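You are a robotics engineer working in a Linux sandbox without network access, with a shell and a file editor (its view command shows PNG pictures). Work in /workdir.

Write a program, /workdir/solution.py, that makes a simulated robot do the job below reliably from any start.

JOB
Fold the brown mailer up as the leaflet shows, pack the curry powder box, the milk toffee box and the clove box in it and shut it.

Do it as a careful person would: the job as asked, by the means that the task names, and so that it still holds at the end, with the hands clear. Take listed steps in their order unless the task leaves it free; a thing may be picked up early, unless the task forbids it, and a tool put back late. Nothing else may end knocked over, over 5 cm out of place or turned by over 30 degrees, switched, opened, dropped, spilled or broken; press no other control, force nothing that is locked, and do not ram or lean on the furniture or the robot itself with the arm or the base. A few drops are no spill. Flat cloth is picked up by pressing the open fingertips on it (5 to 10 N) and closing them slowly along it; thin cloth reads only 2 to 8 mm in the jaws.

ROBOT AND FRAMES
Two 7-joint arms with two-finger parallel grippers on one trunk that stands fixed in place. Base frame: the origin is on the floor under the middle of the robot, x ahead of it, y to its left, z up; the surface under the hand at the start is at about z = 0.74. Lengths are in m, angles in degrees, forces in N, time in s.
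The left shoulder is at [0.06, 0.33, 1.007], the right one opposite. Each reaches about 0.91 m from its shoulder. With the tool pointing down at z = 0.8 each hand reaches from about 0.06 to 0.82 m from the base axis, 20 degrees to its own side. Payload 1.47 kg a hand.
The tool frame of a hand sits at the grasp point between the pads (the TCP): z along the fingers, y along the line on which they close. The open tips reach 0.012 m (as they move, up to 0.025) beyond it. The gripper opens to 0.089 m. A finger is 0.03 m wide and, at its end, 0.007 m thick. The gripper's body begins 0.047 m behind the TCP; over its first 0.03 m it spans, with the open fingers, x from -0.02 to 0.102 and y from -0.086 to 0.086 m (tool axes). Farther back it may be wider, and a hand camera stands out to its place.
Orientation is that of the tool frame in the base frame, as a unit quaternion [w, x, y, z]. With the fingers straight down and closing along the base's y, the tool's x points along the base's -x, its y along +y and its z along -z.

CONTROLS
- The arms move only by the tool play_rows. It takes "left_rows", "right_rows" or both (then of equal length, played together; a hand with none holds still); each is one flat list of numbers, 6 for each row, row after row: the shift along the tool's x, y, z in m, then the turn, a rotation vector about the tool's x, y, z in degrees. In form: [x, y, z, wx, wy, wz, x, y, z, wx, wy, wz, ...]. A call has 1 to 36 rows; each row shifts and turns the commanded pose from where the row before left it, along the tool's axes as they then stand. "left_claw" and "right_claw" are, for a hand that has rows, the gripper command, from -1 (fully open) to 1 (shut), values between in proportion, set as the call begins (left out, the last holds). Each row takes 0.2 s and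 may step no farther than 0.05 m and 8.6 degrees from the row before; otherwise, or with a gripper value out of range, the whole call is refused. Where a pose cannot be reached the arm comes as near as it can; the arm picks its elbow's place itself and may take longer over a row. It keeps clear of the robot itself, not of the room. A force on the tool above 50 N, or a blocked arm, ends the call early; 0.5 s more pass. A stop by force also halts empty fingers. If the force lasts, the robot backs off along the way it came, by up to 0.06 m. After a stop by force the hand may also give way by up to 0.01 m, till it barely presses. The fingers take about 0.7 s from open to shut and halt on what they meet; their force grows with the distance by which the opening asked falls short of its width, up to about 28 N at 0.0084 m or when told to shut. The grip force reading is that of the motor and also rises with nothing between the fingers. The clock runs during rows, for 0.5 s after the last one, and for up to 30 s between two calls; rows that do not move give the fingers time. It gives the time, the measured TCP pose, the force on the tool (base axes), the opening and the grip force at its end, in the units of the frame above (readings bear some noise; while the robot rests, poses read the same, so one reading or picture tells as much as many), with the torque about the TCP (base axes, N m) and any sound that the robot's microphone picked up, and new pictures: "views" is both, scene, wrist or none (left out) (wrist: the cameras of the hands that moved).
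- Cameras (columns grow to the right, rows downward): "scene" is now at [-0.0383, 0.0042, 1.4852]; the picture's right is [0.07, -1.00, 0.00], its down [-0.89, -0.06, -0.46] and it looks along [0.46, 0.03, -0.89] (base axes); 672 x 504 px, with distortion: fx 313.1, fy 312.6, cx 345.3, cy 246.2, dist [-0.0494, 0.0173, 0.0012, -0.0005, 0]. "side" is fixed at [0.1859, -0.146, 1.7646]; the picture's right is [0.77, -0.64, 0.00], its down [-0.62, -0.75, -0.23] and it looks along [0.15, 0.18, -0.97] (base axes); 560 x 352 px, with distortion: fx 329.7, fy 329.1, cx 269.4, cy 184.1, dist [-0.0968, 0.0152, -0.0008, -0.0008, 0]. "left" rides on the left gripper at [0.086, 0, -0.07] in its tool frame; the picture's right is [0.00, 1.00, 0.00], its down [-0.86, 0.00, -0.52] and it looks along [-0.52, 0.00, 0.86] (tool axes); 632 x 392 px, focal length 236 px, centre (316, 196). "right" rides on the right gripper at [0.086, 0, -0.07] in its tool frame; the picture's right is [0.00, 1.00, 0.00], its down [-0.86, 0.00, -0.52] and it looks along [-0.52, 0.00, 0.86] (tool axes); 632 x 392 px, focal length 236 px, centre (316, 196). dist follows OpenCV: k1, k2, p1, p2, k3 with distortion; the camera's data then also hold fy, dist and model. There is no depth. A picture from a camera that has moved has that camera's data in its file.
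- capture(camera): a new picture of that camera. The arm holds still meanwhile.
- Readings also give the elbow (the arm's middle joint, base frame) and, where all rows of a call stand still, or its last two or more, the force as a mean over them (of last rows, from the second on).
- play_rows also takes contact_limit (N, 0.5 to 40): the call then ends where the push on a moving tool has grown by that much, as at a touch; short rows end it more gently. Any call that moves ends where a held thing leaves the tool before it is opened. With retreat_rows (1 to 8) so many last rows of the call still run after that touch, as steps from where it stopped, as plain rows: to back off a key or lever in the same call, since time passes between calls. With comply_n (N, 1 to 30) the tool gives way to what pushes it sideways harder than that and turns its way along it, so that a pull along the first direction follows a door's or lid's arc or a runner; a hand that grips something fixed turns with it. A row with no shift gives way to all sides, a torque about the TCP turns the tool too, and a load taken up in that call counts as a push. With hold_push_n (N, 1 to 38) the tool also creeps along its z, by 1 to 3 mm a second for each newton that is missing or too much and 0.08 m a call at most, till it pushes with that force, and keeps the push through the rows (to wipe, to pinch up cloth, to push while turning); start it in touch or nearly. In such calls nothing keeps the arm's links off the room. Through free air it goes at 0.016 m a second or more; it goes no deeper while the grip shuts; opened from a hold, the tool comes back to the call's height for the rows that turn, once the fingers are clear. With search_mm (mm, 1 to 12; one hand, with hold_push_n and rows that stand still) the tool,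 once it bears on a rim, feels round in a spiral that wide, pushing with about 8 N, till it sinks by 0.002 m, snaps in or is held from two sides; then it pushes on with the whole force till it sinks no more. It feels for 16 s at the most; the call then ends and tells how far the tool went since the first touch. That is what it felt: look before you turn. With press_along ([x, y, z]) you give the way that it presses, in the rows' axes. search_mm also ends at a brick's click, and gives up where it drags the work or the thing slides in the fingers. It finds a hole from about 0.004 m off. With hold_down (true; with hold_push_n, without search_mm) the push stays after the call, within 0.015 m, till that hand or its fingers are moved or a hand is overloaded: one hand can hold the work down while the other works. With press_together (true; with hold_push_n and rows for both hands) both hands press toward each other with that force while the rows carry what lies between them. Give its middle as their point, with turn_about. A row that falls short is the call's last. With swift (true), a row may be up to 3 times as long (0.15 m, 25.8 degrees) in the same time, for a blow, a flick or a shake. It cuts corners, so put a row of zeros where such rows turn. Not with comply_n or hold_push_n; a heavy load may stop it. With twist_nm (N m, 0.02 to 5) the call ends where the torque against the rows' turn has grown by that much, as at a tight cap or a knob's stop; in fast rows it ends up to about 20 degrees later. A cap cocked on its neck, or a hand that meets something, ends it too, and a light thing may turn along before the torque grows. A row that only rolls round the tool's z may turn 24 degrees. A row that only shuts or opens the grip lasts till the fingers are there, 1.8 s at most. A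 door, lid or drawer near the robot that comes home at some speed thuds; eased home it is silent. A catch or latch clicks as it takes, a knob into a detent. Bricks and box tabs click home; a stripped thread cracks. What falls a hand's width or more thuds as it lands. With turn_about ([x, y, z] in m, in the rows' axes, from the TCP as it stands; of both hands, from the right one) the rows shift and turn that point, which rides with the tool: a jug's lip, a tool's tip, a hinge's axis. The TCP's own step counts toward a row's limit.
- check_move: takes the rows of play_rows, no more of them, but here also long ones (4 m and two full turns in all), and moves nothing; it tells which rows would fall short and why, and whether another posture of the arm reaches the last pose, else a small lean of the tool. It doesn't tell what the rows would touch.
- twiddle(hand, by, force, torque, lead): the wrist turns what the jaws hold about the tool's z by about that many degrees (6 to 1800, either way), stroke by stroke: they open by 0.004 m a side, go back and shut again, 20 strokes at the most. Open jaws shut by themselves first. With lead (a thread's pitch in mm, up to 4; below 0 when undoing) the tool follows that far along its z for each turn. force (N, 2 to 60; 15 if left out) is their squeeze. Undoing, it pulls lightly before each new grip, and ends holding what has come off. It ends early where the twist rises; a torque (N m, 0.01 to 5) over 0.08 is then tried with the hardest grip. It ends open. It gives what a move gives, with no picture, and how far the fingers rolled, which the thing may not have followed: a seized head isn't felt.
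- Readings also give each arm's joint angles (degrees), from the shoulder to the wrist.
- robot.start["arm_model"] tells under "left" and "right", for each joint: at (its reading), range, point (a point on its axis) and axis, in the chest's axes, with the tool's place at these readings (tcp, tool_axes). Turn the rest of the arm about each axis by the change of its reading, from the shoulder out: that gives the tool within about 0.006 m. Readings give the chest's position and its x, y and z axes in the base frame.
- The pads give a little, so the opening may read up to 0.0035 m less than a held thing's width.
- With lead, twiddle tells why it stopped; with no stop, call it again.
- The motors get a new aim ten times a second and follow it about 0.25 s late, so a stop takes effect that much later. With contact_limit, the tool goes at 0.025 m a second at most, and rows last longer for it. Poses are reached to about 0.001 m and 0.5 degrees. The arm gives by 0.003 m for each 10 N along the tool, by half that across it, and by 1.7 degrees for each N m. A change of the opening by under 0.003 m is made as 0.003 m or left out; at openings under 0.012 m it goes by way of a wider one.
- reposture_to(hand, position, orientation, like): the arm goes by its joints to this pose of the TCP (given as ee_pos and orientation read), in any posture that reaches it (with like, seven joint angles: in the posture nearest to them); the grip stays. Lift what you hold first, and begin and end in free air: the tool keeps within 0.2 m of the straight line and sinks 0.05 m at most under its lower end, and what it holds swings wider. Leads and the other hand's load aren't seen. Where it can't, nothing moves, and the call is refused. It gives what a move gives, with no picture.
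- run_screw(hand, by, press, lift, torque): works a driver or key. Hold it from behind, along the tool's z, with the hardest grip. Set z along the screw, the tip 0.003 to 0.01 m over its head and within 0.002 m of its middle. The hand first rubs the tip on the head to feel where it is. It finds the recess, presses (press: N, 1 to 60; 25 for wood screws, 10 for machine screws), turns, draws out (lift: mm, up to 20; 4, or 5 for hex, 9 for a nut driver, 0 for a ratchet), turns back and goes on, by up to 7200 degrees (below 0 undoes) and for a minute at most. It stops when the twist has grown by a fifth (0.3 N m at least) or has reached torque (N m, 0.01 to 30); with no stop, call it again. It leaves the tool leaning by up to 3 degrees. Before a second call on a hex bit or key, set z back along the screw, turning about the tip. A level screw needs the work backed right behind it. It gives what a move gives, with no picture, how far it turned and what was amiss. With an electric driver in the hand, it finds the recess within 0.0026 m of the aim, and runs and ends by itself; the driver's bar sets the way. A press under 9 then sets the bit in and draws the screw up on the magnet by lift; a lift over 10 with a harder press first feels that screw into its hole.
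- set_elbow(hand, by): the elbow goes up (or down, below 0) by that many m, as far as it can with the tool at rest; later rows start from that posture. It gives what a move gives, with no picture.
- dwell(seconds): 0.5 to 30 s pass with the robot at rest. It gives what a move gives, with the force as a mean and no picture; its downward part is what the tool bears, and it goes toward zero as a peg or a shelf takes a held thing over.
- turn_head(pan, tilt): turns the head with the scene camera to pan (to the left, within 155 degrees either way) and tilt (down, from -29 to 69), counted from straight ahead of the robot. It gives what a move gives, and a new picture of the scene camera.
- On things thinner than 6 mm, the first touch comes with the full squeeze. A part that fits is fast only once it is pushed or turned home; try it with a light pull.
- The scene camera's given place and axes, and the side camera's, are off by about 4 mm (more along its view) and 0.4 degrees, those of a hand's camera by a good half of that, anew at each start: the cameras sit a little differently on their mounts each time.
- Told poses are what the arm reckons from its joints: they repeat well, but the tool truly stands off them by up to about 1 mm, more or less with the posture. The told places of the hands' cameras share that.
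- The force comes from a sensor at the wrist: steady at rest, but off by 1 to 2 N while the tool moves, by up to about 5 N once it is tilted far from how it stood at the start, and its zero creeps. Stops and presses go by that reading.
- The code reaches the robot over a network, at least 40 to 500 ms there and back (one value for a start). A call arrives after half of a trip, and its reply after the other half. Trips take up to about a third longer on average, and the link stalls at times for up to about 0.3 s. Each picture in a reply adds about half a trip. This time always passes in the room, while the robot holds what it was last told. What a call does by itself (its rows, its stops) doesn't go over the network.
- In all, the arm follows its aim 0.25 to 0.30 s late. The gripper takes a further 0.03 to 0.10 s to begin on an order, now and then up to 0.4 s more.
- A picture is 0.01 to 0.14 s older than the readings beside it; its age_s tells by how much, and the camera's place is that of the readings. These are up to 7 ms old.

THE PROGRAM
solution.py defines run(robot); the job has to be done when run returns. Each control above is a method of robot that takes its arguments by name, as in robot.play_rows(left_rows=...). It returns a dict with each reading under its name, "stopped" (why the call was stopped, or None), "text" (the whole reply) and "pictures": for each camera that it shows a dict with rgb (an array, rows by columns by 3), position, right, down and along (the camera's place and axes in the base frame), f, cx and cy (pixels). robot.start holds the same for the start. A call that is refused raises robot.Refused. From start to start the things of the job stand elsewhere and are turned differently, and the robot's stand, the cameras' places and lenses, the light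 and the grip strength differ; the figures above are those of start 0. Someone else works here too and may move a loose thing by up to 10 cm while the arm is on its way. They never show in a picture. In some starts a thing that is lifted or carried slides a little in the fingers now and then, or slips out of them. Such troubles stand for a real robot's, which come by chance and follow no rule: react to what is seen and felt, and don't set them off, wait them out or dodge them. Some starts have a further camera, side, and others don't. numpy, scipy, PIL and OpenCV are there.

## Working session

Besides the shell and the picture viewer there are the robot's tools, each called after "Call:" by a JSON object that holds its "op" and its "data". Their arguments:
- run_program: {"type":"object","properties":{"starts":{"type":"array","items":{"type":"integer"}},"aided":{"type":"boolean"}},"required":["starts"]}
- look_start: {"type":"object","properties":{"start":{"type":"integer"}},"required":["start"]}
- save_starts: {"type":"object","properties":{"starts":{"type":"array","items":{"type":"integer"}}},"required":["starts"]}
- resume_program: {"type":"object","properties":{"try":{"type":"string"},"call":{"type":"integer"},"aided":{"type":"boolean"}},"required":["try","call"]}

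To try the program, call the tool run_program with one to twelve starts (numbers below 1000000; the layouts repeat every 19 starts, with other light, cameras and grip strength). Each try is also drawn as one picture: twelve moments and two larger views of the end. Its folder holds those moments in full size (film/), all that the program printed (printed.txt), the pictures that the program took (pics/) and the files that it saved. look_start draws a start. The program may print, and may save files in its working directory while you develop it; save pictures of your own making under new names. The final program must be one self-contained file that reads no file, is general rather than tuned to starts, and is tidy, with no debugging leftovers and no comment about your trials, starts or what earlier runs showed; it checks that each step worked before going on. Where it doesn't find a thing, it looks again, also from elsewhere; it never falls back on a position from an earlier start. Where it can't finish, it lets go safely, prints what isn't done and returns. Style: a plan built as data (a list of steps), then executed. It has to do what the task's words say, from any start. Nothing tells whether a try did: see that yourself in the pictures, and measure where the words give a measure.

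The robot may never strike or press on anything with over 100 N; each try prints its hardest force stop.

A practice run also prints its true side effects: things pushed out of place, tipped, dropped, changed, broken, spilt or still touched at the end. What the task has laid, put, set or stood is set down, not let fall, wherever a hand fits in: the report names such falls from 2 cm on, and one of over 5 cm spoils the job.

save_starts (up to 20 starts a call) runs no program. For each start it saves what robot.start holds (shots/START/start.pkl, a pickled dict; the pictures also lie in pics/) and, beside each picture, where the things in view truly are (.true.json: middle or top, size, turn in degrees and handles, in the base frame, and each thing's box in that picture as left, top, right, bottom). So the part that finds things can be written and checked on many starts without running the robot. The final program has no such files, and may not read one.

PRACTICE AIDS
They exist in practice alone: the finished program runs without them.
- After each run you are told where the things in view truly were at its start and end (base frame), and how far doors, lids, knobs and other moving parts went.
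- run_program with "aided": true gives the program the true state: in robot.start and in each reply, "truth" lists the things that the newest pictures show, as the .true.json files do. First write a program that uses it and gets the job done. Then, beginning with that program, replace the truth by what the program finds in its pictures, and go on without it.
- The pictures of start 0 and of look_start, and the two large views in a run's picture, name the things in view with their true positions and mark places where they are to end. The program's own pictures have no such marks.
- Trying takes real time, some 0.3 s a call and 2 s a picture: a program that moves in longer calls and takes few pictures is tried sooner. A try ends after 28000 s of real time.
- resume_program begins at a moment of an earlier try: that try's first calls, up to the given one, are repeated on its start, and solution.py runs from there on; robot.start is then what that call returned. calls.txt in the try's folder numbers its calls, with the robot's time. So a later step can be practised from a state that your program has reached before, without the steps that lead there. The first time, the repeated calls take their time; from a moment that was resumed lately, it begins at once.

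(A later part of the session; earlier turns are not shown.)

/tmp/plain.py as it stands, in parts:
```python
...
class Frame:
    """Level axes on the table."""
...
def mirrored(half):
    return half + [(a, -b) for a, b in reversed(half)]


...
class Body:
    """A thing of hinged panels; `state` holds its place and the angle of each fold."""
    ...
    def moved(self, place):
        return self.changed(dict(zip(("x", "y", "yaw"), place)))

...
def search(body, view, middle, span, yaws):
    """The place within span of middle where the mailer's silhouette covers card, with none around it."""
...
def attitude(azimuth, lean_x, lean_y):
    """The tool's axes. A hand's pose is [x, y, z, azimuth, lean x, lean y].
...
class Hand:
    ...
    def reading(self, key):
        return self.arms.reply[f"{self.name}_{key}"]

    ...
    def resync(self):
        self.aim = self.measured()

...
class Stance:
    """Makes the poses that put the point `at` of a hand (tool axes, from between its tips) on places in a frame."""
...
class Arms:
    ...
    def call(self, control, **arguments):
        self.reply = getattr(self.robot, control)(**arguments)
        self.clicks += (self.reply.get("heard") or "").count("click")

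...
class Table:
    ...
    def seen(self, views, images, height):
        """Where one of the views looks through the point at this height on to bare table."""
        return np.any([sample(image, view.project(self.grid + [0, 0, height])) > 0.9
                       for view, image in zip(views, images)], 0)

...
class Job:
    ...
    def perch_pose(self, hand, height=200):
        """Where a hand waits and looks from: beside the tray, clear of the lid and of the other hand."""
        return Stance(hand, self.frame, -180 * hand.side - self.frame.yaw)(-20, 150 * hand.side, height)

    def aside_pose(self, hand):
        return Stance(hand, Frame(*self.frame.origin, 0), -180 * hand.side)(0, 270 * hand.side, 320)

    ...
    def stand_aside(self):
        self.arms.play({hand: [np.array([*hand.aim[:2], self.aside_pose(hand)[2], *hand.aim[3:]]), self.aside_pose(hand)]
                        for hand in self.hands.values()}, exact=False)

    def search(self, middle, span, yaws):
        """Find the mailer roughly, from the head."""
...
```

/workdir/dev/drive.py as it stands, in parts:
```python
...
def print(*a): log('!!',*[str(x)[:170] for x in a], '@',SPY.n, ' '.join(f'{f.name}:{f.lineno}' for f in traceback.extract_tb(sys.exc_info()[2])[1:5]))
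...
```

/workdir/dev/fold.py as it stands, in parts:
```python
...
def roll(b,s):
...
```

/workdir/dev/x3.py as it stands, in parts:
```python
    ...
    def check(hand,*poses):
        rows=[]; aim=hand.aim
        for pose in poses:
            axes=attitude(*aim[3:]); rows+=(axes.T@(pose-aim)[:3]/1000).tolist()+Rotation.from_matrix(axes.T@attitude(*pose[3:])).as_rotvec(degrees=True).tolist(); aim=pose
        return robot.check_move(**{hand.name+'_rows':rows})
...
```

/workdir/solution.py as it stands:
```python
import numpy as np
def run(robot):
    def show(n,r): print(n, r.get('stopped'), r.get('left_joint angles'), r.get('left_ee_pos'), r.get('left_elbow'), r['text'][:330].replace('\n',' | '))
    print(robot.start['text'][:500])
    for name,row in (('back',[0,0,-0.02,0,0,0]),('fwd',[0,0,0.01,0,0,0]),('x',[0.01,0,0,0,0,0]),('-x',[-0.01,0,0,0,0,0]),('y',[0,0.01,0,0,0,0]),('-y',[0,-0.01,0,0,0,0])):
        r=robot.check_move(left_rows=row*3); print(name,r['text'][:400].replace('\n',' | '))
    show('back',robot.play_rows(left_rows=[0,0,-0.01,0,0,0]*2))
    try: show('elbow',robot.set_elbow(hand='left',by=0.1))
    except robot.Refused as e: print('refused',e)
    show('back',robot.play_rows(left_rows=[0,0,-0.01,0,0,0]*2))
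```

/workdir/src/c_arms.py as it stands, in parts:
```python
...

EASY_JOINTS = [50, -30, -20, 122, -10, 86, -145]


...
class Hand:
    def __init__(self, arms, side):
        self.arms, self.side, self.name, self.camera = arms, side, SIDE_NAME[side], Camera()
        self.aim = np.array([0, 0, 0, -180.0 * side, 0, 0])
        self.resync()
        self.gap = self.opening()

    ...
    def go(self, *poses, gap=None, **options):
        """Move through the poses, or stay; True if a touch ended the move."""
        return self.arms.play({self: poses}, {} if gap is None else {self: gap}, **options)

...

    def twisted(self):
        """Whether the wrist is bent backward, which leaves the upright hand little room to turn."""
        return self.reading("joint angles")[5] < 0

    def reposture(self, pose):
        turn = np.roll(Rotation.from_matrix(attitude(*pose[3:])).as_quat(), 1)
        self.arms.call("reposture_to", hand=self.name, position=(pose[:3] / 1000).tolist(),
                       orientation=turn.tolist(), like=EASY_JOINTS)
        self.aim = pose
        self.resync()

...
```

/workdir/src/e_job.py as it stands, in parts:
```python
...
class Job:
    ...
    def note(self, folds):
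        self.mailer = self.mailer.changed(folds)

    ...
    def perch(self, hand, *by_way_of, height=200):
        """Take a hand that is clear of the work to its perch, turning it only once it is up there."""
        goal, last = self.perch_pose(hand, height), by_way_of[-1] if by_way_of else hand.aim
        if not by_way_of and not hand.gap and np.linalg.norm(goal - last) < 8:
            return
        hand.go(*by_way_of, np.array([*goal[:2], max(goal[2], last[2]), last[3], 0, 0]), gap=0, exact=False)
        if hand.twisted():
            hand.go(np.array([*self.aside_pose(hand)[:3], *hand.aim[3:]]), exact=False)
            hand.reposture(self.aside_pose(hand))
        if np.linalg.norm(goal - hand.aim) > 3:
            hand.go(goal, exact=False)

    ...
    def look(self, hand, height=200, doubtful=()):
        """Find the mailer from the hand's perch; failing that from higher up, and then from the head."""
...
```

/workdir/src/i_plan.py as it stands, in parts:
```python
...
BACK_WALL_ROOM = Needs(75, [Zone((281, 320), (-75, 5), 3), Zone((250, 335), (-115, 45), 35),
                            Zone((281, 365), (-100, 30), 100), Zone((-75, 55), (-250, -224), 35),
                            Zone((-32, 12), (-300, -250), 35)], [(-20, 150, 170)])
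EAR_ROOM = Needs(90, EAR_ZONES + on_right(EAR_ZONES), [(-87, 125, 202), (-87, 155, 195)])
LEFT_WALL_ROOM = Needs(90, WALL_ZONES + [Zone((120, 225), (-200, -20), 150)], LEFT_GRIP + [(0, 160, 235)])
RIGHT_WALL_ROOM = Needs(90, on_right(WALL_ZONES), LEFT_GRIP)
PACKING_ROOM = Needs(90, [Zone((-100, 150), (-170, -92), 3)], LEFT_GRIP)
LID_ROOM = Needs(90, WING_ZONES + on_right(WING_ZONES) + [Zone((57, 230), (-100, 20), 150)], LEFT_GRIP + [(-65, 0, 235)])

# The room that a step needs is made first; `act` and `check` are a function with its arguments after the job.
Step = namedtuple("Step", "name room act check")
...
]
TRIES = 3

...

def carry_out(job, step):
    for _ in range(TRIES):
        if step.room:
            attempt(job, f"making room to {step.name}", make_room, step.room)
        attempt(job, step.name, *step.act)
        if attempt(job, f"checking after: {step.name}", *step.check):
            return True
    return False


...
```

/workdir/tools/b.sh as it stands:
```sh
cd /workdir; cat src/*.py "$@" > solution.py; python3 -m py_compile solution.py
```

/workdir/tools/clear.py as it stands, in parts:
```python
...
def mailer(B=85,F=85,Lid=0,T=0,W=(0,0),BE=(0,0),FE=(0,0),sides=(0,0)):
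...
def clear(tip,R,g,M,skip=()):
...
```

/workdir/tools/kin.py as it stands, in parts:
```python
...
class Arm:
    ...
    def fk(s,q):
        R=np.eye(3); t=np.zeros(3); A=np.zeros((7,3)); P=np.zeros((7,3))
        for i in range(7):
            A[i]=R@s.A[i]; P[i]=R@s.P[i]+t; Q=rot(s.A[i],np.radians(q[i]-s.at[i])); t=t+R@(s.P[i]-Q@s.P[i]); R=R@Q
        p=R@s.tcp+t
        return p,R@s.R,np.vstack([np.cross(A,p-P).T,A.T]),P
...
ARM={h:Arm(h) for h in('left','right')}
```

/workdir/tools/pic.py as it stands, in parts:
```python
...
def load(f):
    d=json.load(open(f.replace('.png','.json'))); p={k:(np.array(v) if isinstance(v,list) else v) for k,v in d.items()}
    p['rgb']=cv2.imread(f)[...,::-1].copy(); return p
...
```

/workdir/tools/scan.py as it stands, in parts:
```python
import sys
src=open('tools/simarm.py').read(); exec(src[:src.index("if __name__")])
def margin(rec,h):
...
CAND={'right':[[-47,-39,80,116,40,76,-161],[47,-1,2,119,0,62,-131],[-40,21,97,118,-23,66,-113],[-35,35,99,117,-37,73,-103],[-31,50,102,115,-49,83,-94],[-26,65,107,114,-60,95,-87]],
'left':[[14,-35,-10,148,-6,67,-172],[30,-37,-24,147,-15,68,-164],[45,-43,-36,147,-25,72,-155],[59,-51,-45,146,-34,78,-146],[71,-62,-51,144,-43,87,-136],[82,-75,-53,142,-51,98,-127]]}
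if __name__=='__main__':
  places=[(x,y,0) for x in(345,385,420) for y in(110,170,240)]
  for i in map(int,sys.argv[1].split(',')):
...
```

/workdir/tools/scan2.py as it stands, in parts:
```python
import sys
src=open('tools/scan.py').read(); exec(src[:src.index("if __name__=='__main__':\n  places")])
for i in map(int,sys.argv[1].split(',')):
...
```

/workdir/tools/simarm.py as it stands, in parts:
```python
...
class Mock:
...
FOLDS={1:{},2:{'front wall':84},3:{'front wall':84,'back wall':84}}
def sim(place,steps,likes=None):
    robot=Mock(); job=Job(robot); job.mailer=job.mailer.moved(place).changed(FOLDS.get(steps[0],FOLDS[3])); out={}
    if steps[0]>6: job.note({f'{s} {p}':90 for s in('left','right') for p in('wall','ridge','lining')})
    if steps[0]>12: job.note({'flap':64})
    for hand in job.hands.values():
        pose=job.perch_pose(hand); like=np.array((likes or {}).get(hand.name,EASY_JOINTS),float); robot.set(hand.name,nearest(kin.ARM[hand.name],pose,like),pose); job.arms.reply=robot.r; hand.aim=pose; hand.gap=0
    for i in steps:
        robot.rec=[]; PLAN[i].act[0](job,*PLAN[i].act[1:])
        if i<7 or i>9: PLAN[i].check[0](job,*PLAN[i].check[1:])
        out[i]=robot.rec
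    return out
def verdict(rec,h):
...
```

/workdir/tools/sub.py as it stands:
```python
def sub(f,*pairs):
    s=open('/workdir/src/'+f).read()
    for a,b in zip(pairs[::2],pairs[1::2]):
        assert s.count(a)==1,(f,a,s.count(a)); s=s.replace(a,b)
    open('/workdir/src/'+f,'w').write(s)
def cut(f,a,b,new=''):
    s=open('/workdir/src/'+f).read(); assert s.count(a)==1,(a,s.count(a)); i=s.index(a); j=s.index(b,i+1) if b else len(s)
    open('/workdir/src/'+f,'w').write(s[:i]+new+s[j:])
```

Call:
{"op": "resume_program", "data": {"try": "053_start7", "call": 205}}

```text
start 7: the program ran to its end; ended at 531 s after 9 calls; force stops 0; side effects: mailer is still touched; picture: runs/055_start7/film.png
truly, at the start (base frame, m): brown mailer middle [0.323, 0.092, 0.741], turned -88.0 degrees; curry powder box middle [0.294, -0.196, 0.75], turned -86.0 degrees; brown mailer inside top [0.327, 0.092, 0.743], turned -88.0 degrees; milk toffee box middle [0.381, -0.247, 0.749], turned 159.0 degrees; clove box middle [0.592, -0.241, 0.749], turned 134.0 degrees; brown mailer back wall middle [0.41, 0.095, 0.741], turned to -0.0 degrees (shut 90.0, open 0.0); brown mailer lid middle [0.495, 0.098, 0.741], turned to -0.0 degrees (shut 90.0, open 0.0); brown mailer left lid wing middle [0.492, 0.205, 0.741], turned to 0.0 degrees (shut 90.0, open 0.0); brown mailer left back ear middle [0.404, 0.212, 0.741], turned to 0.0 degrees (shut 90.0, open 0.0); brown mailer tuck flap middle [0.577, 0.101, 0.741], turned to -0.0 degrees (shut 90.0, open 0.0); brown mailer right lid wing middle [0.5, -0.009, 0.741], turned to 0.0 degrees (shut 90.0, open 0.0); brown mailer right back ear middle [0.413, -0.023, 0.741], turned to 0.0 degrees (shut 90.0,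 open 0.0); brown mailer left outer wall middle [0.318, 0.218, 0.741], turned to -0.0 degrees (shut 90.0, open 0.0); brown mailer right outer wall middle [0.328, -0.035, 0.741], turned to -0.0 degrees (shut 90.0, open 0.0); brown mailer left wall top middle [0.317, 0.252, 0.741], turned to 0.0 degrees (shut 90.0, open 0.0); brown mailer front wall middle [0.236, 0.088, 0.741], turned to -0.0 degrees (shut 90.0, open 0.0)
truly, at the end (base frame, m): brown mailer middle [0.35, 0.141, 0.741], turned -86.0 degrees; curry powder box middle [0.294, -0.196, 0.75], turned -86.0 degrees; brown mailer inside top [0.354, 0.142, 0.743], turned -86.0 degrees; milk toffee box middle [0.381, -0.247, 0.749], turned 159.0 degrees; clove box middle [0.592, -0.241, 0.749], turned 134.0 degrees; brown mailer left wall top middle [0.338, 0.301, 0.742], turned to 0.0 degrees (shut 90.0, open 0.0); brown mailer left outer wall middle [0.341, 0.268, 0.742], turned to 0.0 degrees (shut 90.0, open 0.0); brown mailer left back ear middle [0.381, 0.242, 0.775], turned to 77.2 degrees (shut 90.0, open 0.0); brown mailer right front ear middle [0.32, 0.043, 0.774], turned to 80.4 degrees (shut 90.0, open 0.0); brown mailer left inner wall middle [0.336, 0.335, 0.742], turned to -0.0 degrees (shut 90.0, open 0.0); brown mailer right back ear middle [0.395, 0.047, 0.775], turned to 78.5 degrees (shut 90.0, open 0.0); brown mailer front wall middle [0.288, 0.137, 0.771], turned to 80.8 degrees (shut 90.0, open 0.0); brown mailer back wall middle [0.412, 0.146, 0.772], turned to 78.2 degrees (shut 90.0, open 0.0); brown mailer right outer wall middle [0.358, 0.015, 0.742], turned to 0.2 degrees (shut 90.0, open 0.0); brown mailer left front ear middle [0.277, 0.254, 0.77], turned to -7.4 degrees (shut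 90.0, open 0.0); brown mailer left lid wing middle [0.422, 0.254, 0.856], turned to 0.1 degrees (shut 90.0, open 0.0)
truly, parts that move: brown mailer back wall turns from 90 (shut) to 0 (open) degrees: -0 at the start, -0.1 to 146.6 on the way, 78.2 at the end; brown mailer lid turns from 90 (shut) to 0 (open) degrees: -0 at the start, -0.8 to 13.4 on the way, 0.5 at the end; brown mailer left lid wing turns from 90 (shut) to 0 (open) degrees: 0 at the start, 0 to 0.1 on the way, 0.1 at the end; brown mailer left back ear turns from 90 (shut) to 0 (open) degrees: 0 at the start, -23.6 to 132.8 on the way, 77.2 at the end; brown mailer tuck flap turns from 90 (shut) to 0 (open) degrees: -0 at the start, -0 to 4.1 on the way, 1.2 at the end; brown mailer right lid wing turns from 90 (shut) to 0 (open) degrees: 0 at the start, -0.8 to 0 on the way, -0.7 at the end; brown mailer right back ear turns from 90 (shut) to 0 (open) degrees: 0 at the start, -23.6 to 134.8 on the way, 78.5 at the end; brown mailer left outer wall turns from 90 (shut) to 0 (open) degrees: -0 at the start, -0 to 0.8 on the way, 0 at the end
t: 527.5
left_ee_pos: [0.3549, 0.2912, 0.7831]
left_orientation: [0.327, 0.909, 0.221, 0.135]
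left_contact_force: [-0.5, 0.8, 0.2]
left_moment: [-0.06, -0.07, -0.04]
left_finger_gap: 0.0
left_finger_force: 19.0
left_joint angles: [-127.6, 68.3, 66.4, 168.7, -88.1, 24.9, 52.3]
left_elbow: [-0.073, 0.5811, 1.0959]
left hand out of reach, approached as far as the arm can: row 2 (row 2: the arm would meet the robot's body; short by 0.017 m and 0.0 degrees)
right_ee_pos: [0.3465, 0.0954, 0.77]
right_
back left hand would fall short: row 1, 2, 3 (row 1: the arm would meet the robot's body; short by 0.02 m and 0.0 degrees; another posture of the arm reaches the last pose)
fwd every row is in reach
x every row is in reach
-x left hand would fall short: row 1, 2, 3 (row 1: the arm would meet the robot's body; short by 0.01 m and 0.0 degrees; another posture of the arm reaches the last pose)
y left hand would fall short: row 1, 2, 3 (row 1: the arm would meet the robot's body; short by 0.007 m and 0.0 degrees; another posture of the arm reaches the last pose)
-y every row is in reach
back None [-127.7, 68.3, 66.4, 168.7, -88.0, 25.0, 52.3] [0.3547, 0.291, 0.7833] [-0.073, 0.5811, 1.0959] t: 529.2 | left_ee_pos: [0.3547, 0.291, 0.7833] | left_orientation: [0.327, 0.909, 0.221, 0.134] | left_contact_force: [-0.4, 0.8, 0.4] | left_moment: [-0.05, -0.04, -0.05] | left_finger_gap: 0.0 | left_finger_force: 18.9 | left_joint angles: [-127.7, 68.3, 66.4, 168.7, -88.0, 25.0, 52.3] | left_elbow: [-0.073, 0.5811, 1.0959] | left hand out of 
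elbow None [-126.3, 65.3, 66.4, 168.8, -86.7, 21.9, 52.0] [0.3547, 0.291, 0.7833] [-0.0641, 0.5801, 1.1098] t: 530.2 | left_ee_pos: [0.3547, 0.291, 0.7833] | left_orientation: [0.327, 0.909, 0.22, 0.134] | left_contact_force: [-0.5, 0.6, 0.3] | left_moment: [-0.05, -0.06, -0.03] | left_finger_gap: 0.0 | left_finger_force: 19.4 | left_joint angles: [-126.3, 65.3, 66.4, 168.8, -86.7, 21.9, 52.0] | left_elbow: [-0.0641, 0.5801, 1.1098] | left hand out of 
back None [-126.3, 65.3, 66.4, 168.8, -86.7, 21.9, 52.0] [0.3547, 0.2911, 0.7833] [-0.0641, 0.5801, 1.1098] t: 531.1 | left_ee_pos: [0.3547, 0.2911, 0.7833] | left_orientation: [0.327, 0.909, 0.221, 0.134] | left_contact_force: [-0.6, 0.7, 0.2] | left_moment: [-0.07, -0.07, -0.02] | left_finger_gap: 0.0 | left_finger_force: 18.8 | left_joint angles: [-126.3, 65.3, 66.4, 168.8, -86.7, 21.9, 52.0] | left_elbow: [-0.0641, 0.5801, 1.1098] | left hand out o
```

```bash
cd /workdir && cp /tmp/plain.py solution.py && python3 - <<'E'
import sys; sys.path.insert(0,'tools')
import kin,numpy as np,pickle,glob
np.set_printoptions(suppress=True,linewidth=200,precision=0)
A=kin.ARM['left']; S=np.array([60,330,1007])
def info(q):
    p,R,J,P=A.fk(np.array(q,float)); P=P*1000; tip=p*1000; z=R[:,2]
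    top=P[6]+z*((P[5]-P[6])@z)
    return P[3]-S,P[5]-S,top-S,tip-S
for n,q in (('stuck',[-127.6,68.3,66.4,168.7,-88.1,24.9,52.3]),('stuck2',[-126.3,65.3,66.4,168.8,-86.7,21.9,52.0]),('ok',[10,-108,-82,181,-74,104,-109]),('ok',[28,-52,-50,181,-41,48,-112]),('ok',[64,-49,-54,180,-53,28,-113]),('ok',[25,-51,3,176,-65,24,-3]),('ok',[27,-32,-35,181,-21,28,-121]),('ok',[-123,70,63,166,-96,25,59])):
    e,w,t,p=info(q); print(n,q,'E',e,'W',w,np.linalg.norm(w).round(),'P7',t,np.linalg.norm(t).round(),'planar',np.hypot(*w[:2]).round(),np.hypot(*t[:2]).round())
out=[]
for f in sorted(glob.glob('runs/0[45]*/track.pkl')):
    if '053_start7' in f: continue
    for t in pickle.load(open(f,'rb')):
        if len(t)>=7 and t[2]=='left' and t[5][3]>160:
            e,w,p7,p=info(t[5]); out.append((np.linalg.norm(p7),f[5:16],t[0],t[1],t[5],w,p7))
out.sort(key=lambda a:a[0]); seen=set()
for o in out:
    if (o[1],o[3]) in seen: continue
    seen.add((o[1],o[3])); print(round(o[0]),*o[1:])
    if len(seen)>9: break
E
```

```text
stuck [-127.6, 68.3, 66.4, 168.7, -88.1, 24.9, 52.3] E [-133.  251.   89.] W [140. 112. -83.] 197.0 P7 [199.  93. -39.] 223.0 planar 179.0 220.0
stuck2 [-126.3, 65.3, 66.4, 168.8, -86.7, 21.9, 52.0] E [-124.  250.  103.] W [140. 112. -83.] 197.0 P7 [199.  93. -39.] 223.0 planar 179.0 220.0
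ok [10, -108, -82, 181, -74, 104, -109] E [-268.  100.  -84.] W [ 64. 113.  32.] 134.0 P7 [138.  97.  37.] 172.0 planar 130.0 168.0
ok [28, -52, -50, 181, -41, 48, -112] E [-167.  134.  207.] W [123.  42.  32.] 134.0 P7 [193.  13.  35.] 197.0 planar 130.0 194.0
ok [64, -49, -54, 180, -53, 28, -113] E [-50. 199. 216.] W [133. -33.  25.] 139.0 P7 [165. -96.  52.] 198.0 planar 137.0 191.0
ok [25, -51, 3, 176, -65, 24, -3] E [-178.   80.  225.] W [115. -62.  92.] 160.0 P7 [ 124. -138.   96.] 208.0 planar 130.0 185.0
ok [27, -32, -35, 181, -21, 28, -121] E [-92.  81. 271.] W [133.  12.  11.] 134.0 P7 [206.  -8.  14.] 207.0 planar 134.0 207.0
ok [-123, 70, 63, 166, -96, 25, 59] E [-115.  263.   78.] W [150. 113. -97.] 211.0 P7 [205.  87. -51.] 229.0 planar 188.0 223.0
170 051_start3/ 161 let_go [  13. -116.  -87.  181.  -79.  112. -106.] [ 69. 110.  27.] [142.  88.  32.]
170 051_start3/ 160 fold_ear [  13. -116.  -88.  181.  -79.  112. -105.] [ 70. 110.  27.] [142.  88.  32.]
191 049_start7/ 162 fold_ear [ 48. -64. -79. 179. -72.  58. -90.] [136.  48.   3.] [190.  -5.  11.]
194 051_start9/ 259 fold_ear [ 53. -60. -77. 178. -70.  55. -87.] [142.  37.   3.] [193. -18.  11.]
200 051_start9/ 612 shut_lid [  64.  -49.  -54.  180.  -53.   28. -113.] [135. -32.  28.] [168. -95.  56.]
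207 051_start13 160 fold_ear [  27.  -32.  -35.  181.  -21.   28. -121.] [133.  12.  10.] [206.  -8.  12.]
209 051_start9/ 581 fold_flap [ 25. -51.   3. 176. -65.  24.  -3.] [115. -64.  92.] [ 123. -140.   96.]
218 053_start13 248 fold_ear [  21.  -26.  -19.  179.    0.   26. -132.] [141.  -8.  12.] [217. -13.  13.]
218 051_start3/ 117 pin [  27.  -25.  -29.  178.  -28.   20. -143.] [147.   1.   9.] [215. -31.  18.]
220 053_start1/ 219 fold_ear [  33.  -25.  -26.  179.   -7.   24. -127.] [143. -22.   9.] [216. -42.  11.]
```

```bash
cd /workdir && cat > tools/mkcheck.py <<'E'
import sys,json
src=open('tools/scan.py').read(); exec(src[:src.index("if __name__=='__main__':\n  places")])
REC=[]; _p=Arms.paths
def paths(goals,*a):
    r=_p(goals,*a)
    for h,p in r.items(): REC.extend((h.name,x) for x in p)
    return r
Arms.paths=staticmethod(paths)
def simplify(P,tol):
    W=np.array([1,1,1,2,4,4]); keep={0,len(P)-1}
    def rec(i,j):
        if j<=i+1: return
        a,b=P[i]*W,P[j]*W; d=b-a; X=P[i+1:j]*W-a; t=np.clip(X@d/max(d@d,1e-9),0,1); e=np.linalg.norm(X-t[:,None]*d,axis=1); k=e.argmax()
        if e[k]>tol or abs(P[j,3]-P[i,3])>100:
            k=i+1+k if e[k]>tol else i+1+int(np.argmin(abs(P[i+1:j,3]-(P[i,3]+P[j,3])/2)))
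            keep.add(k); rec(i,k); rec(k,j)
    rec(0,len(P)-1); return P[sorted(keep)]
OUT={}
for i in (1,2,3,4,5,6,10,11,12,13):
    REC.clear(); robot=Mock(); job=Job(robot); job.mailer=job.mailer.moved((390,170,0))
    sim((390,170,0),[i],{'left':CAND['left'][3],'right':CAND['right'][4 if i==11 else 0]})
    for h in('left','right'):
        P=np.array([job.perch_pose(job.left if h=='left' else job.right)]+[x for n,x in REC if n==h])
        for tol in range(8,200,4):
            Q=simplify(P,tol)
            if len(Q)<=35: break
        L=np.cumsum(np.r_[0,np.linalg.norm(np.diff(Q[:,:3],axis=0),axis=1)]); T=np.cumsum(np.r_[0,np.linalg.norm(np.diff(Q[:,3:],axis=0),axis=1)])
        n=np.sum((L<3600)&(T<690)); print(i,h,len(P),len(Q),n,tol,round(L[-1]),round(T[-1])); OUT[f'{i} {h}']=np.round(Q[:n]-[390,170,0,0,0,0],1).tolist()
json.dump(OUT,open('/tmp/paths.json','w'))
E
python3 tools/mkcheck.py
cat > dev/chk.py <<'E'
import re
def run(robot):
    job=Job(robot); job.mailer=job.mailer.moved((390,170,0)); job.stand_aside(); out=open('log.txt','w')
    for hand in job.hands.values():
        hand.go(gap=0,rest=4)
    for hand in job.hands.values():
        other=job.hands[-hand.side]; other.go(Stance(other,Frame(390,0,740,0),-180*other.side)(0,450*other.side,340),exact=False)
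        for ci,like in enumerate(CAND[hand.name]):
            pose=job.aside_pose(hand); turn=np.roll(Rotation.from_matrix(attitude(*pose[3:])).as_quat(),1)
            try: job.arms.call('reposture_to',hand=hand.name,position=(pose[:3]/1000).tolist(),orientation=turn.tolist(),like=like)
            except robot.Refused as e: print('refused',hand.name,like,e,file=out); continue
            hand.aim=pose; hand.resync(); print('##',hand.name,like,hand.reading('joint angles'),hand.reading('elbow'),job.arms.reply['t'],file=out)
            for key,P in PATHS.items():
                if key.split()[1]!=hand.name: continue
                t=''
                for y in(100,160,220):
                    for x in(350,385,420):
                        last=hand.aim; rows=[]
                        for p in np.array(P)+[x,y,0,0,0,0]:
                            a=attitude(*last[3:]); rows+=(a.T@(p-last)[:3]/1000).tolist()+Rotation.from_matrix(a.T@attitude(*p[3:])).as_rotvec(degrees=True).tolist(); last=p
                        try: r=robot.check_move(**{hand.name+'_rows':rows})['text']
                        except robot.Refused as e: r='REF '+str(e)
                        if 'every row' in r: t+=' .'
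                        else:
                            m=re.search(r'\(row (\d+): (.*?);.*?short by ([\d.]+) m and ([\d.]+)',r); t+=f" {m[1]}{'B' if 'body' in m[2] else m[2][:14].replace(' ','_')}{1000*float(m[3]):.0f}/{float(m[4]):.0f}" if m else ' ?'+r[:60]
                    t+=' |'
                print(key,t,file=out,flush=True)
E
python3 - <<'E'
import json,glob
s=''.join(open(f).read() for f in sorted(glob.glob('/workdir/src/*.py')))
C={'right':[[-43,-25,83,118,27,68,-151],[-47,-39,80,116,40,76,-161],[-31,50,102,115,-49,83,-94]],'left':[[45,-43,-36,147,-25,72,-155],[71,-62,-51,144,-43,87,-136],[82,-75,-53,142,-51,98,-127]]}
open('/workdir/solution.py','w').write(s+'\nPATHS='+open('/tmp/paths.json').read()+'\nCAND='+repr(C)+'\n'+open('/workdir/dev/chk.py').read())
E
```

```text
1 left 81 9 9 8 566 432
1 right 163 20 20 8 835 70
2 left 342 29 29 8 1892 478
2 right 102 13 13 8 423 588
3 left 33 6 6 8 500 13
3 right 212 33 32 8 1493 764
4 left 200 31 31 8 1483 688
4 right 100 13 13 8 510 553
5 left 280 26 26 8 856 340
5 right 199 25 25 8 1946 584
6 left 42 6 6 8 421 20
6 right 280 26 26 8 856 340
10 left 63 12 12 8 600 110
10 right 105 14 14 8 594 540
11 left 61 8 8 8 594 180
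11 right 63 12 12 8 600 110
12 left 112 15 15 8 892 267
12 right 41 7 7 8 475 28
13 left 83 11 11 8 719 44
13 right 154 13 13 8 831 407
```

Call:
{"op": "run_program", "data": {"starts": [9]}}

```text
start 9: the program ran to its end; ended at 172 s after 551 calls; force stops 0; side effects: none; picture: runs/056_start9/film.png
truly, at the start (base frame, m): brown mailer middle [0.337, 0.163, 0.741], turned -98.0 degrees; curry powder box middle [0.524, -0.062, 0.75], turned 18.0 degrees; brown mailer inside top [0.341, 0.162, 0.743], turned -98.0 degrees; milk toffee box middle [0.406, -0.136, 0.749], turned 9.0 degrees; clove box middle [0.547, -0.166, 0.749], turned -154.0 degrees; brown mailer back wall middle [0.423, 0.151, 0.741], turned to -0.0 degrees (shut 90.0, open 0.0); brown mailer left back ear middle [0.438, 0.267, 0.741], turned to 0.0 degrees (shut 90.0, open 0.0); brown mailer lid middle [0.508, 0.139, 0.741], turned to -0.0 degrees (shut 90.0, open 0.0); brown mailer left lid wing middle [0.523, 0.245, 0.741], turned to 0.0 degrees (shut 90.0, open 0.0); brown mailer left outer wall middle [0.354, 0.288, 0.741], turned to -0.0 degrees (shut 90.0, open 0.0); brown mailer right inner wall middle [0.311, -0.029, 0.741], turned to 0.0 degrees (shut 90.0, open 0.0); brown mailer right back ear middle [0.406, 0.035, 0.741], turned to 0.0 degrees (shut 90.0, open 0.0); brown mailer right lid wing middle [0.494, 0.033, 0.741], turned to 0.0 degrees (shut 90.0, open 0.0); cup lid middle [0.485, -0.322, 0.746], turned 90.0 degrees; brown mailer right wall top middle [0.315, 0.004, 0.741], turned to 0.0 degrees (shut 90.0, open 0.0); brown mailer left wall top middle [0.358, 0.321, 0.741], turned to 0.0 degrees (shut 90.0, open 0.0)
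truly, at the end (base frame, m): brown mailer middle [0.337, 0.163, 0.741], turned -98.0 degrees; curry powder box middle [0.524, -0.062, 0.75], turned 18.0 degrees; brown mailer inside top [0.341, 0.162, 0.743], turned -98.0 degrees; milk toffee box middle [0.406, -0.136, 0.749], turned 9.0 degrees; clove box middle [0.547, -0.166, 0.749], turned -154.0 degrees; press spindle middle [0.495, 0.505, 0.789], turned 0.0 degrees; spindle holder middle [0.495, 0.505, 0.766], turned -90.0 degrees; brown mailer right inner wall middle [0.311, -0.029, 0.741], turned to 0.0 degrees (shut 90.0, open 0.0); wing nut middle [0.375, 0.515, 0.752], turned -70.0 degrees; brown mailer right wall top middle [0.315, 0.004, 0.741], turned to 0.0 degrees (shut 90.0, open 0.0); brown mailer right back ear middle [0.406, 0.035, 0.741], turned to 0.0 degrees (shut 90.0, open 0.0); wing nut middle [0.295, 0.525, 0.752], turned -110.0 degrees; brown mailer right outer wall middle [0.32, 0.037, 0.741], turned to -0.0 degrees (shut 90.0, open 0.0); brown mailer left inner wall middle [0.363, 0.354, 0.741], turned to 0.0 degrees (shut 90.0, open 0.0); brown mailer right lid wing middle [0.494, 0.033, 0.741], turned to 0.0 degrees (shut 90.0, open 0.0); brown mailer left wall top middle [0.358, 0.321, 0.741], turned to 0.0 degrees (shut 90.0, open 0.0)
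truly, parts that move: brown mailer back wall turns from 90 (shut) to 0 (open) degrees: -0 at the start, -0 to -0 on the way, -0 at the end; brown mailer left back ear turns from 90 (shut) to 0 (open) degrees: 0 at the start, 0 to 0 on the way, 0 at the end; brown mailer lid turns from 90 (shut) to 0 (open) degrees: -0 at the start, -0 to -0 on the way, -0 at the end; brown mailer left lid wing turns from 90 (shut) to 0 (open) degrees: 0 at the start, 0 to 0 on the way, 0 at the end; brown mailer left outer wall turns from 90 (shut) to 0 (open) degrees: -0 at the start, -0 to -0 on the way, -0 at the end; brown mailer right inner wall turns from 90 (shut) to 0 (open) degrees: 0 at the start, 0 to 0 on the way, 0 at the end; brown mailer right back ear turns from 90 (shut) to 0 (open) degrees: 0 at the start, 0 to 0 on the way, 0 at the end; brown mailer right lid wing turns from 90 (shut) to 0 (open) degrees: 0 at the start, 0 to 0 on the way, 0 at the end
```

```bash
cd /workdir && cut -c1-200 runs/056_start9/log.txt; tail -3 runs/056_start9/printed.txt
```

```text
## left [45, -43, -36, 147, -25, 72, -155] [46.5, -41.1, -44.1, 120.2, -27.2, 91.7, -170.5] [-0.0269, 0.474, 1.2529] 10.7
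1 left  . . . | . . . | . . . |
2 left  . . 3the_arm_is_str34/0 | . . 3the_arm_is_str14/0 | . . . |
3 left  . . . | . . . | . . . |
4 left  . . . | . . . | . . . |
5 left  . . . | . . . | . . . |
6 left  . . . | . . . | . . . |
10 left  . . . | . . . | . . . |
11 left  . . . | . . . | . . . |
12 left  . . . | . . . | . . . |
13 left  . . . | . . . | . . . |
## left [71, -62, -51, 144, -43, 87, -136] [68.2, -58.4, -48.8, 118.1, -41.4, 104.2, -155.2] [0.0109, 0.56, 1.19] 37.3
1 left  . . . | . . . | . . . |
2 left  . . 3the_arm_is_str34/0 | . . 3joint_1_at_its23/0 | . . . |
3 left  . . . | . . . | . . . |
4 left  . . . | . . . | . . . |
5 left  . . . | . . . | . . . |
6 left  . . . | . . . | . . . |
10 left  . . . | . . . | . . . |
11 left  . . . | . . . | . . . |
12 left  . . . | . . . | . . . |
13 left  . . . | . . . | . . . |
## left [82, -75, -53, 142, -51, 98, -127] [78.0, -67.9, -47.5, 116.8, -47.9, 112.6, -147.7] [0.0441, 0.5901, 1.1498] 63.5
1 left  . . . | . . . | . . . |
2 left  . . 3the_arm_is_str34/0 | . . 3joint_1_at_its23/0 | . . . |
3 left  . . . | . . . | . . . |
4 left  . . . | . . . | . . . |
5 left  . . . | . . . | . . . |
6 left  . . . | . . . | . . . |
10 left  . . . | . . . | . . . |
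11 left  . . . | . . . | . . . |
12 left  . . . | . . . | . . . |
13 left  . . . | . . . | . . . |
## right [-43, -25, 83, 118, 27, 68, -151] [-32.0, -28.1, 52.0, 112.0, 21.7, 86.4, -164.9] [-0.011, -0.2371, 1.2811] 93.0
1 right  . . . | . . . | . . . |
2 right  . . . | . . . | . . . |
3 right  . . . | . . . | . . . |
4 right  . . . | . . . | . . . |
5 right  . . . | . . . | . . . |
6 right  . . . | . . . | . . . |
10 right  . . . | . . . | . . . |
11 right  . . . | . . . | . . . |
12 right  . . . | . . . | . . . |
13 right  . . . | . . . | . . . |
## right [-47, -39, 80, 116, 40, 76, -161] [-31.8, -28.2, 51.8, 112.1, 21.7, 86.3, -164.9] [-0.011, -0.2371, 1.2811] 118.9
1 right  . . . | . . . | . . . |
2 right  . . . | . . . | . . . |
3 right  . . . | . . . | . . . |
4 right  . . . | . . . | . . . |
5 right  . . . | . . . | . . . |
6 right  . . . | . . . | . . . |
10 right  . . . | . . . | . . . |
11 right  . . . | . . . | . . . |
12 right  . . . | . . . | . . . |
13 right  . . . | . . . | . . . |
## right [-31, 50, 102, 115, -49, 83, -94] [-54.2, 49.5, 122.2, 109.8, -40.8, 99.0, -108.3] [0.2159, -0.4701, 1.2191] 146.6
1 right  . . . | . . . | . . . |
2 right  . . . | . . . | . . . |
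3 right  . . . | . . . | . . . |
4 right  . . . | . . . | . . . |
5 right  . . . | . . . | . . . |
6 right  . . . | . . . | . . . |
10 right  . . . | . . . | . . . |
11 right  . . . | . . . | . . . |
12 right  . . . | . . . | . . . |
13 right  . . . | . . . | . . . |
```

```bash
cd /workdir && python3 - <<'E'
exec(open('tools/sub.py').read())
sub('c_arms.py','''EASY_JOINTS = [50, -30, -20, 122, -10, 86, -145]
''','''# Postures in which the arms work clear of their joints' limits, named by where the elbow is.
POSTURES = {
    LEFT: {"up": [46, -41, -44, 120, -27, 92, -170], "out": [68, -58, -49, 118, -41, 104, -155]},
    RIGHT: {"in": [-32, -30, 54, 112, 24, 86, -165], "out": [-54, 50, 122, 110, -41, 99, -108]},
}
''','''        self.aim = np.array([0, 0, 0, -180.0 * side, 0, 0])
''','''        self.aim, self.posture = np.array([0, 0, 0, -180.0 * side, 0, 0]), None
''','''    def twisted(self):
        """Whether the wrist is bent backward, which leaves the upright hand little room to turn."""
        return self.reading("joint angles")[5] < 0
''','''    def strayed(self):
        """Whether the arm of the upright hand has drifted out of its posture."""
        return bool(self.posture) and np.any(
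            abs(np.subtract(self.reading("joint angles"), self.posture))[[2, 4, 5]] > [60, 16, 70])
''','like=EASY_JOINTS','like=self.posture')
sub('e_job.py','if not by_way_of and not hand.gap and np.linalg.norm(goal - last) < 8:','if not (by_way_of or hand.gap or hand.strayed()) and np.linalg.norm(goal - last) < 8:','if hand.twisted():','if hand.strayed():')
cut('i_plan.py','# The room that a step','TRIES = 3','''# The room that a step needs is made first. `elbows` names the postures of the left and the right arm.
# `act` and `check` are a function with its arguments after the job.
Step = namedtuple("Step", "name room elbows act check")
PLAN = [
    Step("find the blank and the boxes", None, (), (survey,), (survey_made,)),
    Step("raise the front wall", None, ("up", "in"), (raise_front_wall,), (wall_stands, "front wall", 84, 65)),
    Step("raise the back wall", BACK_WALL_ROOM, ("up", "in"), (raise_back_wall,), (wall_stands, "back wall", 78, 65)),
    Step("fold the right ears in", EAR_ROOM, ("out", "in"), (fold_ears, RIGHT), (ears_in, RIGHT)),
    Step("fold the left ears in", EAR_ROOM, ("out", "in"), (fold_ears, LEFT), (ears_in, LEFT)),
    Step("fold and lock the left wall", LEFT_WALL_ROOM, ("out", "in"), (fold_left_wall,), (side_wall_locked, LEFT)),
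    Step("fold and lock the right wall", RIGHT_WALL_ROOM, ("out", "in"), (fold_right_wall,), (side_wall_locked, RIGHT)),
    *(Step(f"pack the {name}", PACKING_ROOM, ("out", "in"), (pack, name, v), (box_inside, name))
      for name, v in zip(BOXES, (54, -54, 0))),
    Step("fold the left wing in", LID_ROOM, ("out", "in"), (fold_wing, LEFT), (lid_part_folded, "left wing", 85, 75)),
    Step("fold the right wing in", LID_ROOM, ("out", "out"), (fold_wing, RIGHT),
         (lid_part_folded, "right wing", 85, 75)),
    Step("fold the flap", LID_ROOM, ("out", "in"), (fold_flap,), (lid_part_folded, "flap", 64, 50)),
    Step("shut the lid", LID_ROOM, ("out", "in"), (shut_lid,), (lid_shut,)),
]
''')
sub('i_plan.py','''def carry_out(job, step):
''','''def carry_out(job, step):
    for hand, elbow in zip((job.left, job.right), step.elbows):
        hand.posture = POSTURES[hand.side][elbow]
''')
E
sh tools/b.sh
cat > tools/simall.py <<'E'
"""Whole plan in the arm model, postures as the program sets them."""
import sys
src=open('tools/simarm.py').read(); exec(src[:src.index("if __name__")].replace('EASY_JOINTS','None'))
Job.seek_box=lambda s,n:s.look(s.right)
def mkbox(name,x,y,yaw):
    k=BOXES[name]; b=Body({"box":Panel(None,(0,0),0,mirrored([(-k.length/2,k.width/2),(k.length/2,k.width/2)]))},k.height,740); return b.moved((x,y,yaw))
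def simall(place,steps,boxes=None):
    global find_box
    robot=Mock(); job=Job(robot); job.mailer=job.mailer.moved(place); out={}
    job.boxes={n:mkbox(n,*b) for n,b in zip(BOXES,boxes or [])}; find_box=lambda n,*a:job.boxes[n]
    job.stand_aside()
    for i in steps:
        job.note(FOLDS.get(i,FOLDS[3]))
        if i>6: job.note({f'{s} {p}':90 for s in('left','right') for p in('wall','ridge','lining')})
        if i>12: job.note({'flap':64})
        for hand,e in zip((job.left,job.right),PLAN[i].elbows): hand.posture=POSTURES[hand.side][e]
        robot.rec=[]; robot.rep=0; PLAN[i].act[0](job,*PLAN[i].act[1:])
        if i<7 or i>9: PLAN[i].check[0](job,*PLAN[i].check[1:])
        else:
            h=job.right; job.look(h); h.go(Stance(h,job.frame,180)(0,-150,200),Stance(h,job.frame,180,(-16,0))(5,0,170)); job.perch(h)
        out[i]=(robot.rec,robot.rep)
    return out
if __name__=='__main__':
    for place,boxes in (((385,160,0),[(524,-62,18),(406,-136,9),(547,-166,-154)]),((410,110,5),[(294,-196,-86),(381,-247,159),(592,-241,134)]),((400,200,-8),[(385,-202,40),(482,-196,100),(242,-149,80)])):
        print('##',place)
        for i,(rec,rep) in simall(place,range(1,14),boxes).items(): print(i,rep,verdict(rec,'left'),'/',verdict(rec,'right'),'step %.0f'%max(r[5] for r in rec))
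E
python3 tools/simall.py
```

```text
## (385, 160, 0)
1 2 J7=-174@737 / . step 13
2 2 J7=-175@1048 / . step 19
3 2 . / . step 17
4 2 J4=172@1095 J7=-175@1093 / . step 18
5 1 . / . step 10
6 0 . / . step 10
7 1 . / J7=-175@1294 w10@1338 step 19
8 1 . / J7=-175@1297 w3@1313 step 17
9 0 . / J7=-171@1338 step 19
10 1 J7=-167@1380 / . step 11
11 2 . / . step 10
12 1 J4=169@1420 / . step 16
13 1 J4=175@737 / . step 13
## (410, 110, 5)
1 3 J7=-175@739 / J7=-170@742 step 15
2 2 E22@1048 J4=2@1048 J7=-175@937 / J7=-170@742 step 51
3 2 . / J7=-170@742 step 18
4 2 J4=171@1099 w-22@1098 / J7=-170@742 step 13
5 1 . / J7=-170@742 step 10
6 1 . / J7=-170@742 step 13
7 1 . / J7=-175@1338 w9@1338 step 17
8 0 . / J4=167@1313 w6@1313 step 23
9 1 . / J7=-170@742 w9@1338 step 28
10 1 . / J7=-170@742 step 10
11 2 . / J7=-173@739 step 8
12 1 . / J7=-170@742 step 11
13 1 J4=167@737 / J7=-170@742 step 13
## (400, 200, -8)
1 2 J7=-175@737 / . step 12
2 2 J7=-175@1048 / . step 21
3 2 J7=-175@911 / . step 23
4 2 J4=167@1095 / . step 19
5 1 . / . step 12
6 0 . / . step 8
7 0 . / . step 12
8 1 . / . step 17
9 0 . / . step 8
10 1 J7=-175@1380 / . step 13
11 1 . / . step 12
12 1 J4=169@1422 w1@1422 / . step 43
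13 1 J4=171@737 / . step 11
```

```bash
cd /workdir && cat > /tmp/t.py <<'E'
src=open('tools/simall.py').read(); exec(src[:src.index("if __name__=='__main__':\n    for place")])
import json
B=[]
for k in range(19):
    T=json.load(open(glob.glob(f'shots/{k}/pics/*scene.true.json')[0])); T=T if isinstance(T,list) else T.get('things',T.get('truth'))
    d={t['name']:t for t in T}
    if all(n in d for n in BOXES): B.append((k,[(1000*d[n]['centre'][0],1000*d[n]['centre'][1],d[n]['yaw']) for n in BOXES]))
e=sys.argv[1]
for i in(7,8,9): PLAN[i]=PLAN[i]._replace(elbows=('out',e))
for k,b in B:
    r=simall((395,150,0),[7,8,9],b); print(e,k,' | '.join(verdict(rec,'right')+' s%.0f'%max(x[5] for x in rec) for rec,rep in r.values()))
E
(python3 /tmp/t.py in > /tmp/s1.txt & python3 /tmp/t.py out > /tmp/s2.txt; wait); cat /tmp/s1.txt /tmp/s2.txt | cut -c1-150
```

```text
in 0 J7=-172@1338 s21 | . s15 | J7=-175@1338 s10
in 1 J7=-173@1297 s24 | J7=-167@1338 s23 | . s13
in 2 J7=-175@1338 s10 | J7=-175@1338 s10 | J7=-175@1338 s11
in 3 J7=-175@1338 s10 | J7=-169@1338 s19 | J7=-173@1338 s18
in 4 J7=-175@1338 s12 | . s20 | . s16
in 5 J7=-175@1338 s10 | . s20 | . s20
in 6 J7=-175@1338 s10 | J7=-175@1338 s21 | . s18
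in 7 J7=-175@1338 s11 | J4=167@1313 w6@1313 s23 | . s28
in 8 J7=-174@1338 s17 | J7=-172@1338 s21 | J7=-175@1338 s9
in 9 J7=-175@1294 w9@1338 s28 | J7=-175@1297 w3@1313 s17 | J7=-170@1338 s16
in 10 J7=-175@1338 s14 | . s21 | J7=-169@1338 s16
in 11 J7=-173@1338 s11 | J7=-170@1338 s18 | J7=-173@1338 s27
in 12 J7=-171@1338 s20 | . s16 | J7=-172@1338 s21
in 13 J7=-175@1338 s23 | J7=-175@1338 s12 | . s15
in 14 J7=-175@1338 s11 | J7=-175@1338 s30 | J7=-167@1338 s21
in 15 J7=-175@1338 s11 | J7=-169@1338 s18 | J7=-171@1338 s19
in 16 J7=-175@1338 s10 | J7=-175@1338 s10 | J7=-170@1338 s16
in 17 J7=-175@1338 s14 | . s16 | . s23
in 18 J7=-173@1338 s20 | . s23 | J7=-171@1294 w9@1313 s30
out 0 . s11 | . s13 | . s12
out 1 . s9 | . s16 | . s19
out 2 . s13 | . s15 | . s19
out 3 . s16 | . s27 | . s22
out 4 . s23 | . s14 | . s23
out 5 . s16 | . s13 | . s24
out 6 . s17 | . s23 | . s24
out 7 . s14 | . s17 | . s11
out 8 . s26 | . s37 | . s22
out 9 . s10 | . s10 | . s17
out 10 . s15 | . s18 | . s22
out 11 . s11 | . s20 | . s27
out 12 . s19 | . s24 | . s17
out 13 . s30 | . s24 | . s12
out 14 . s16 | . s30 | . s32
out 15 . s18 | . s12 | . s19
out 16 . s14 | . s13 | . s26
out 17 . s14 | . s23 | . s11
out 18 . s23 | . s18 | . s11
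```

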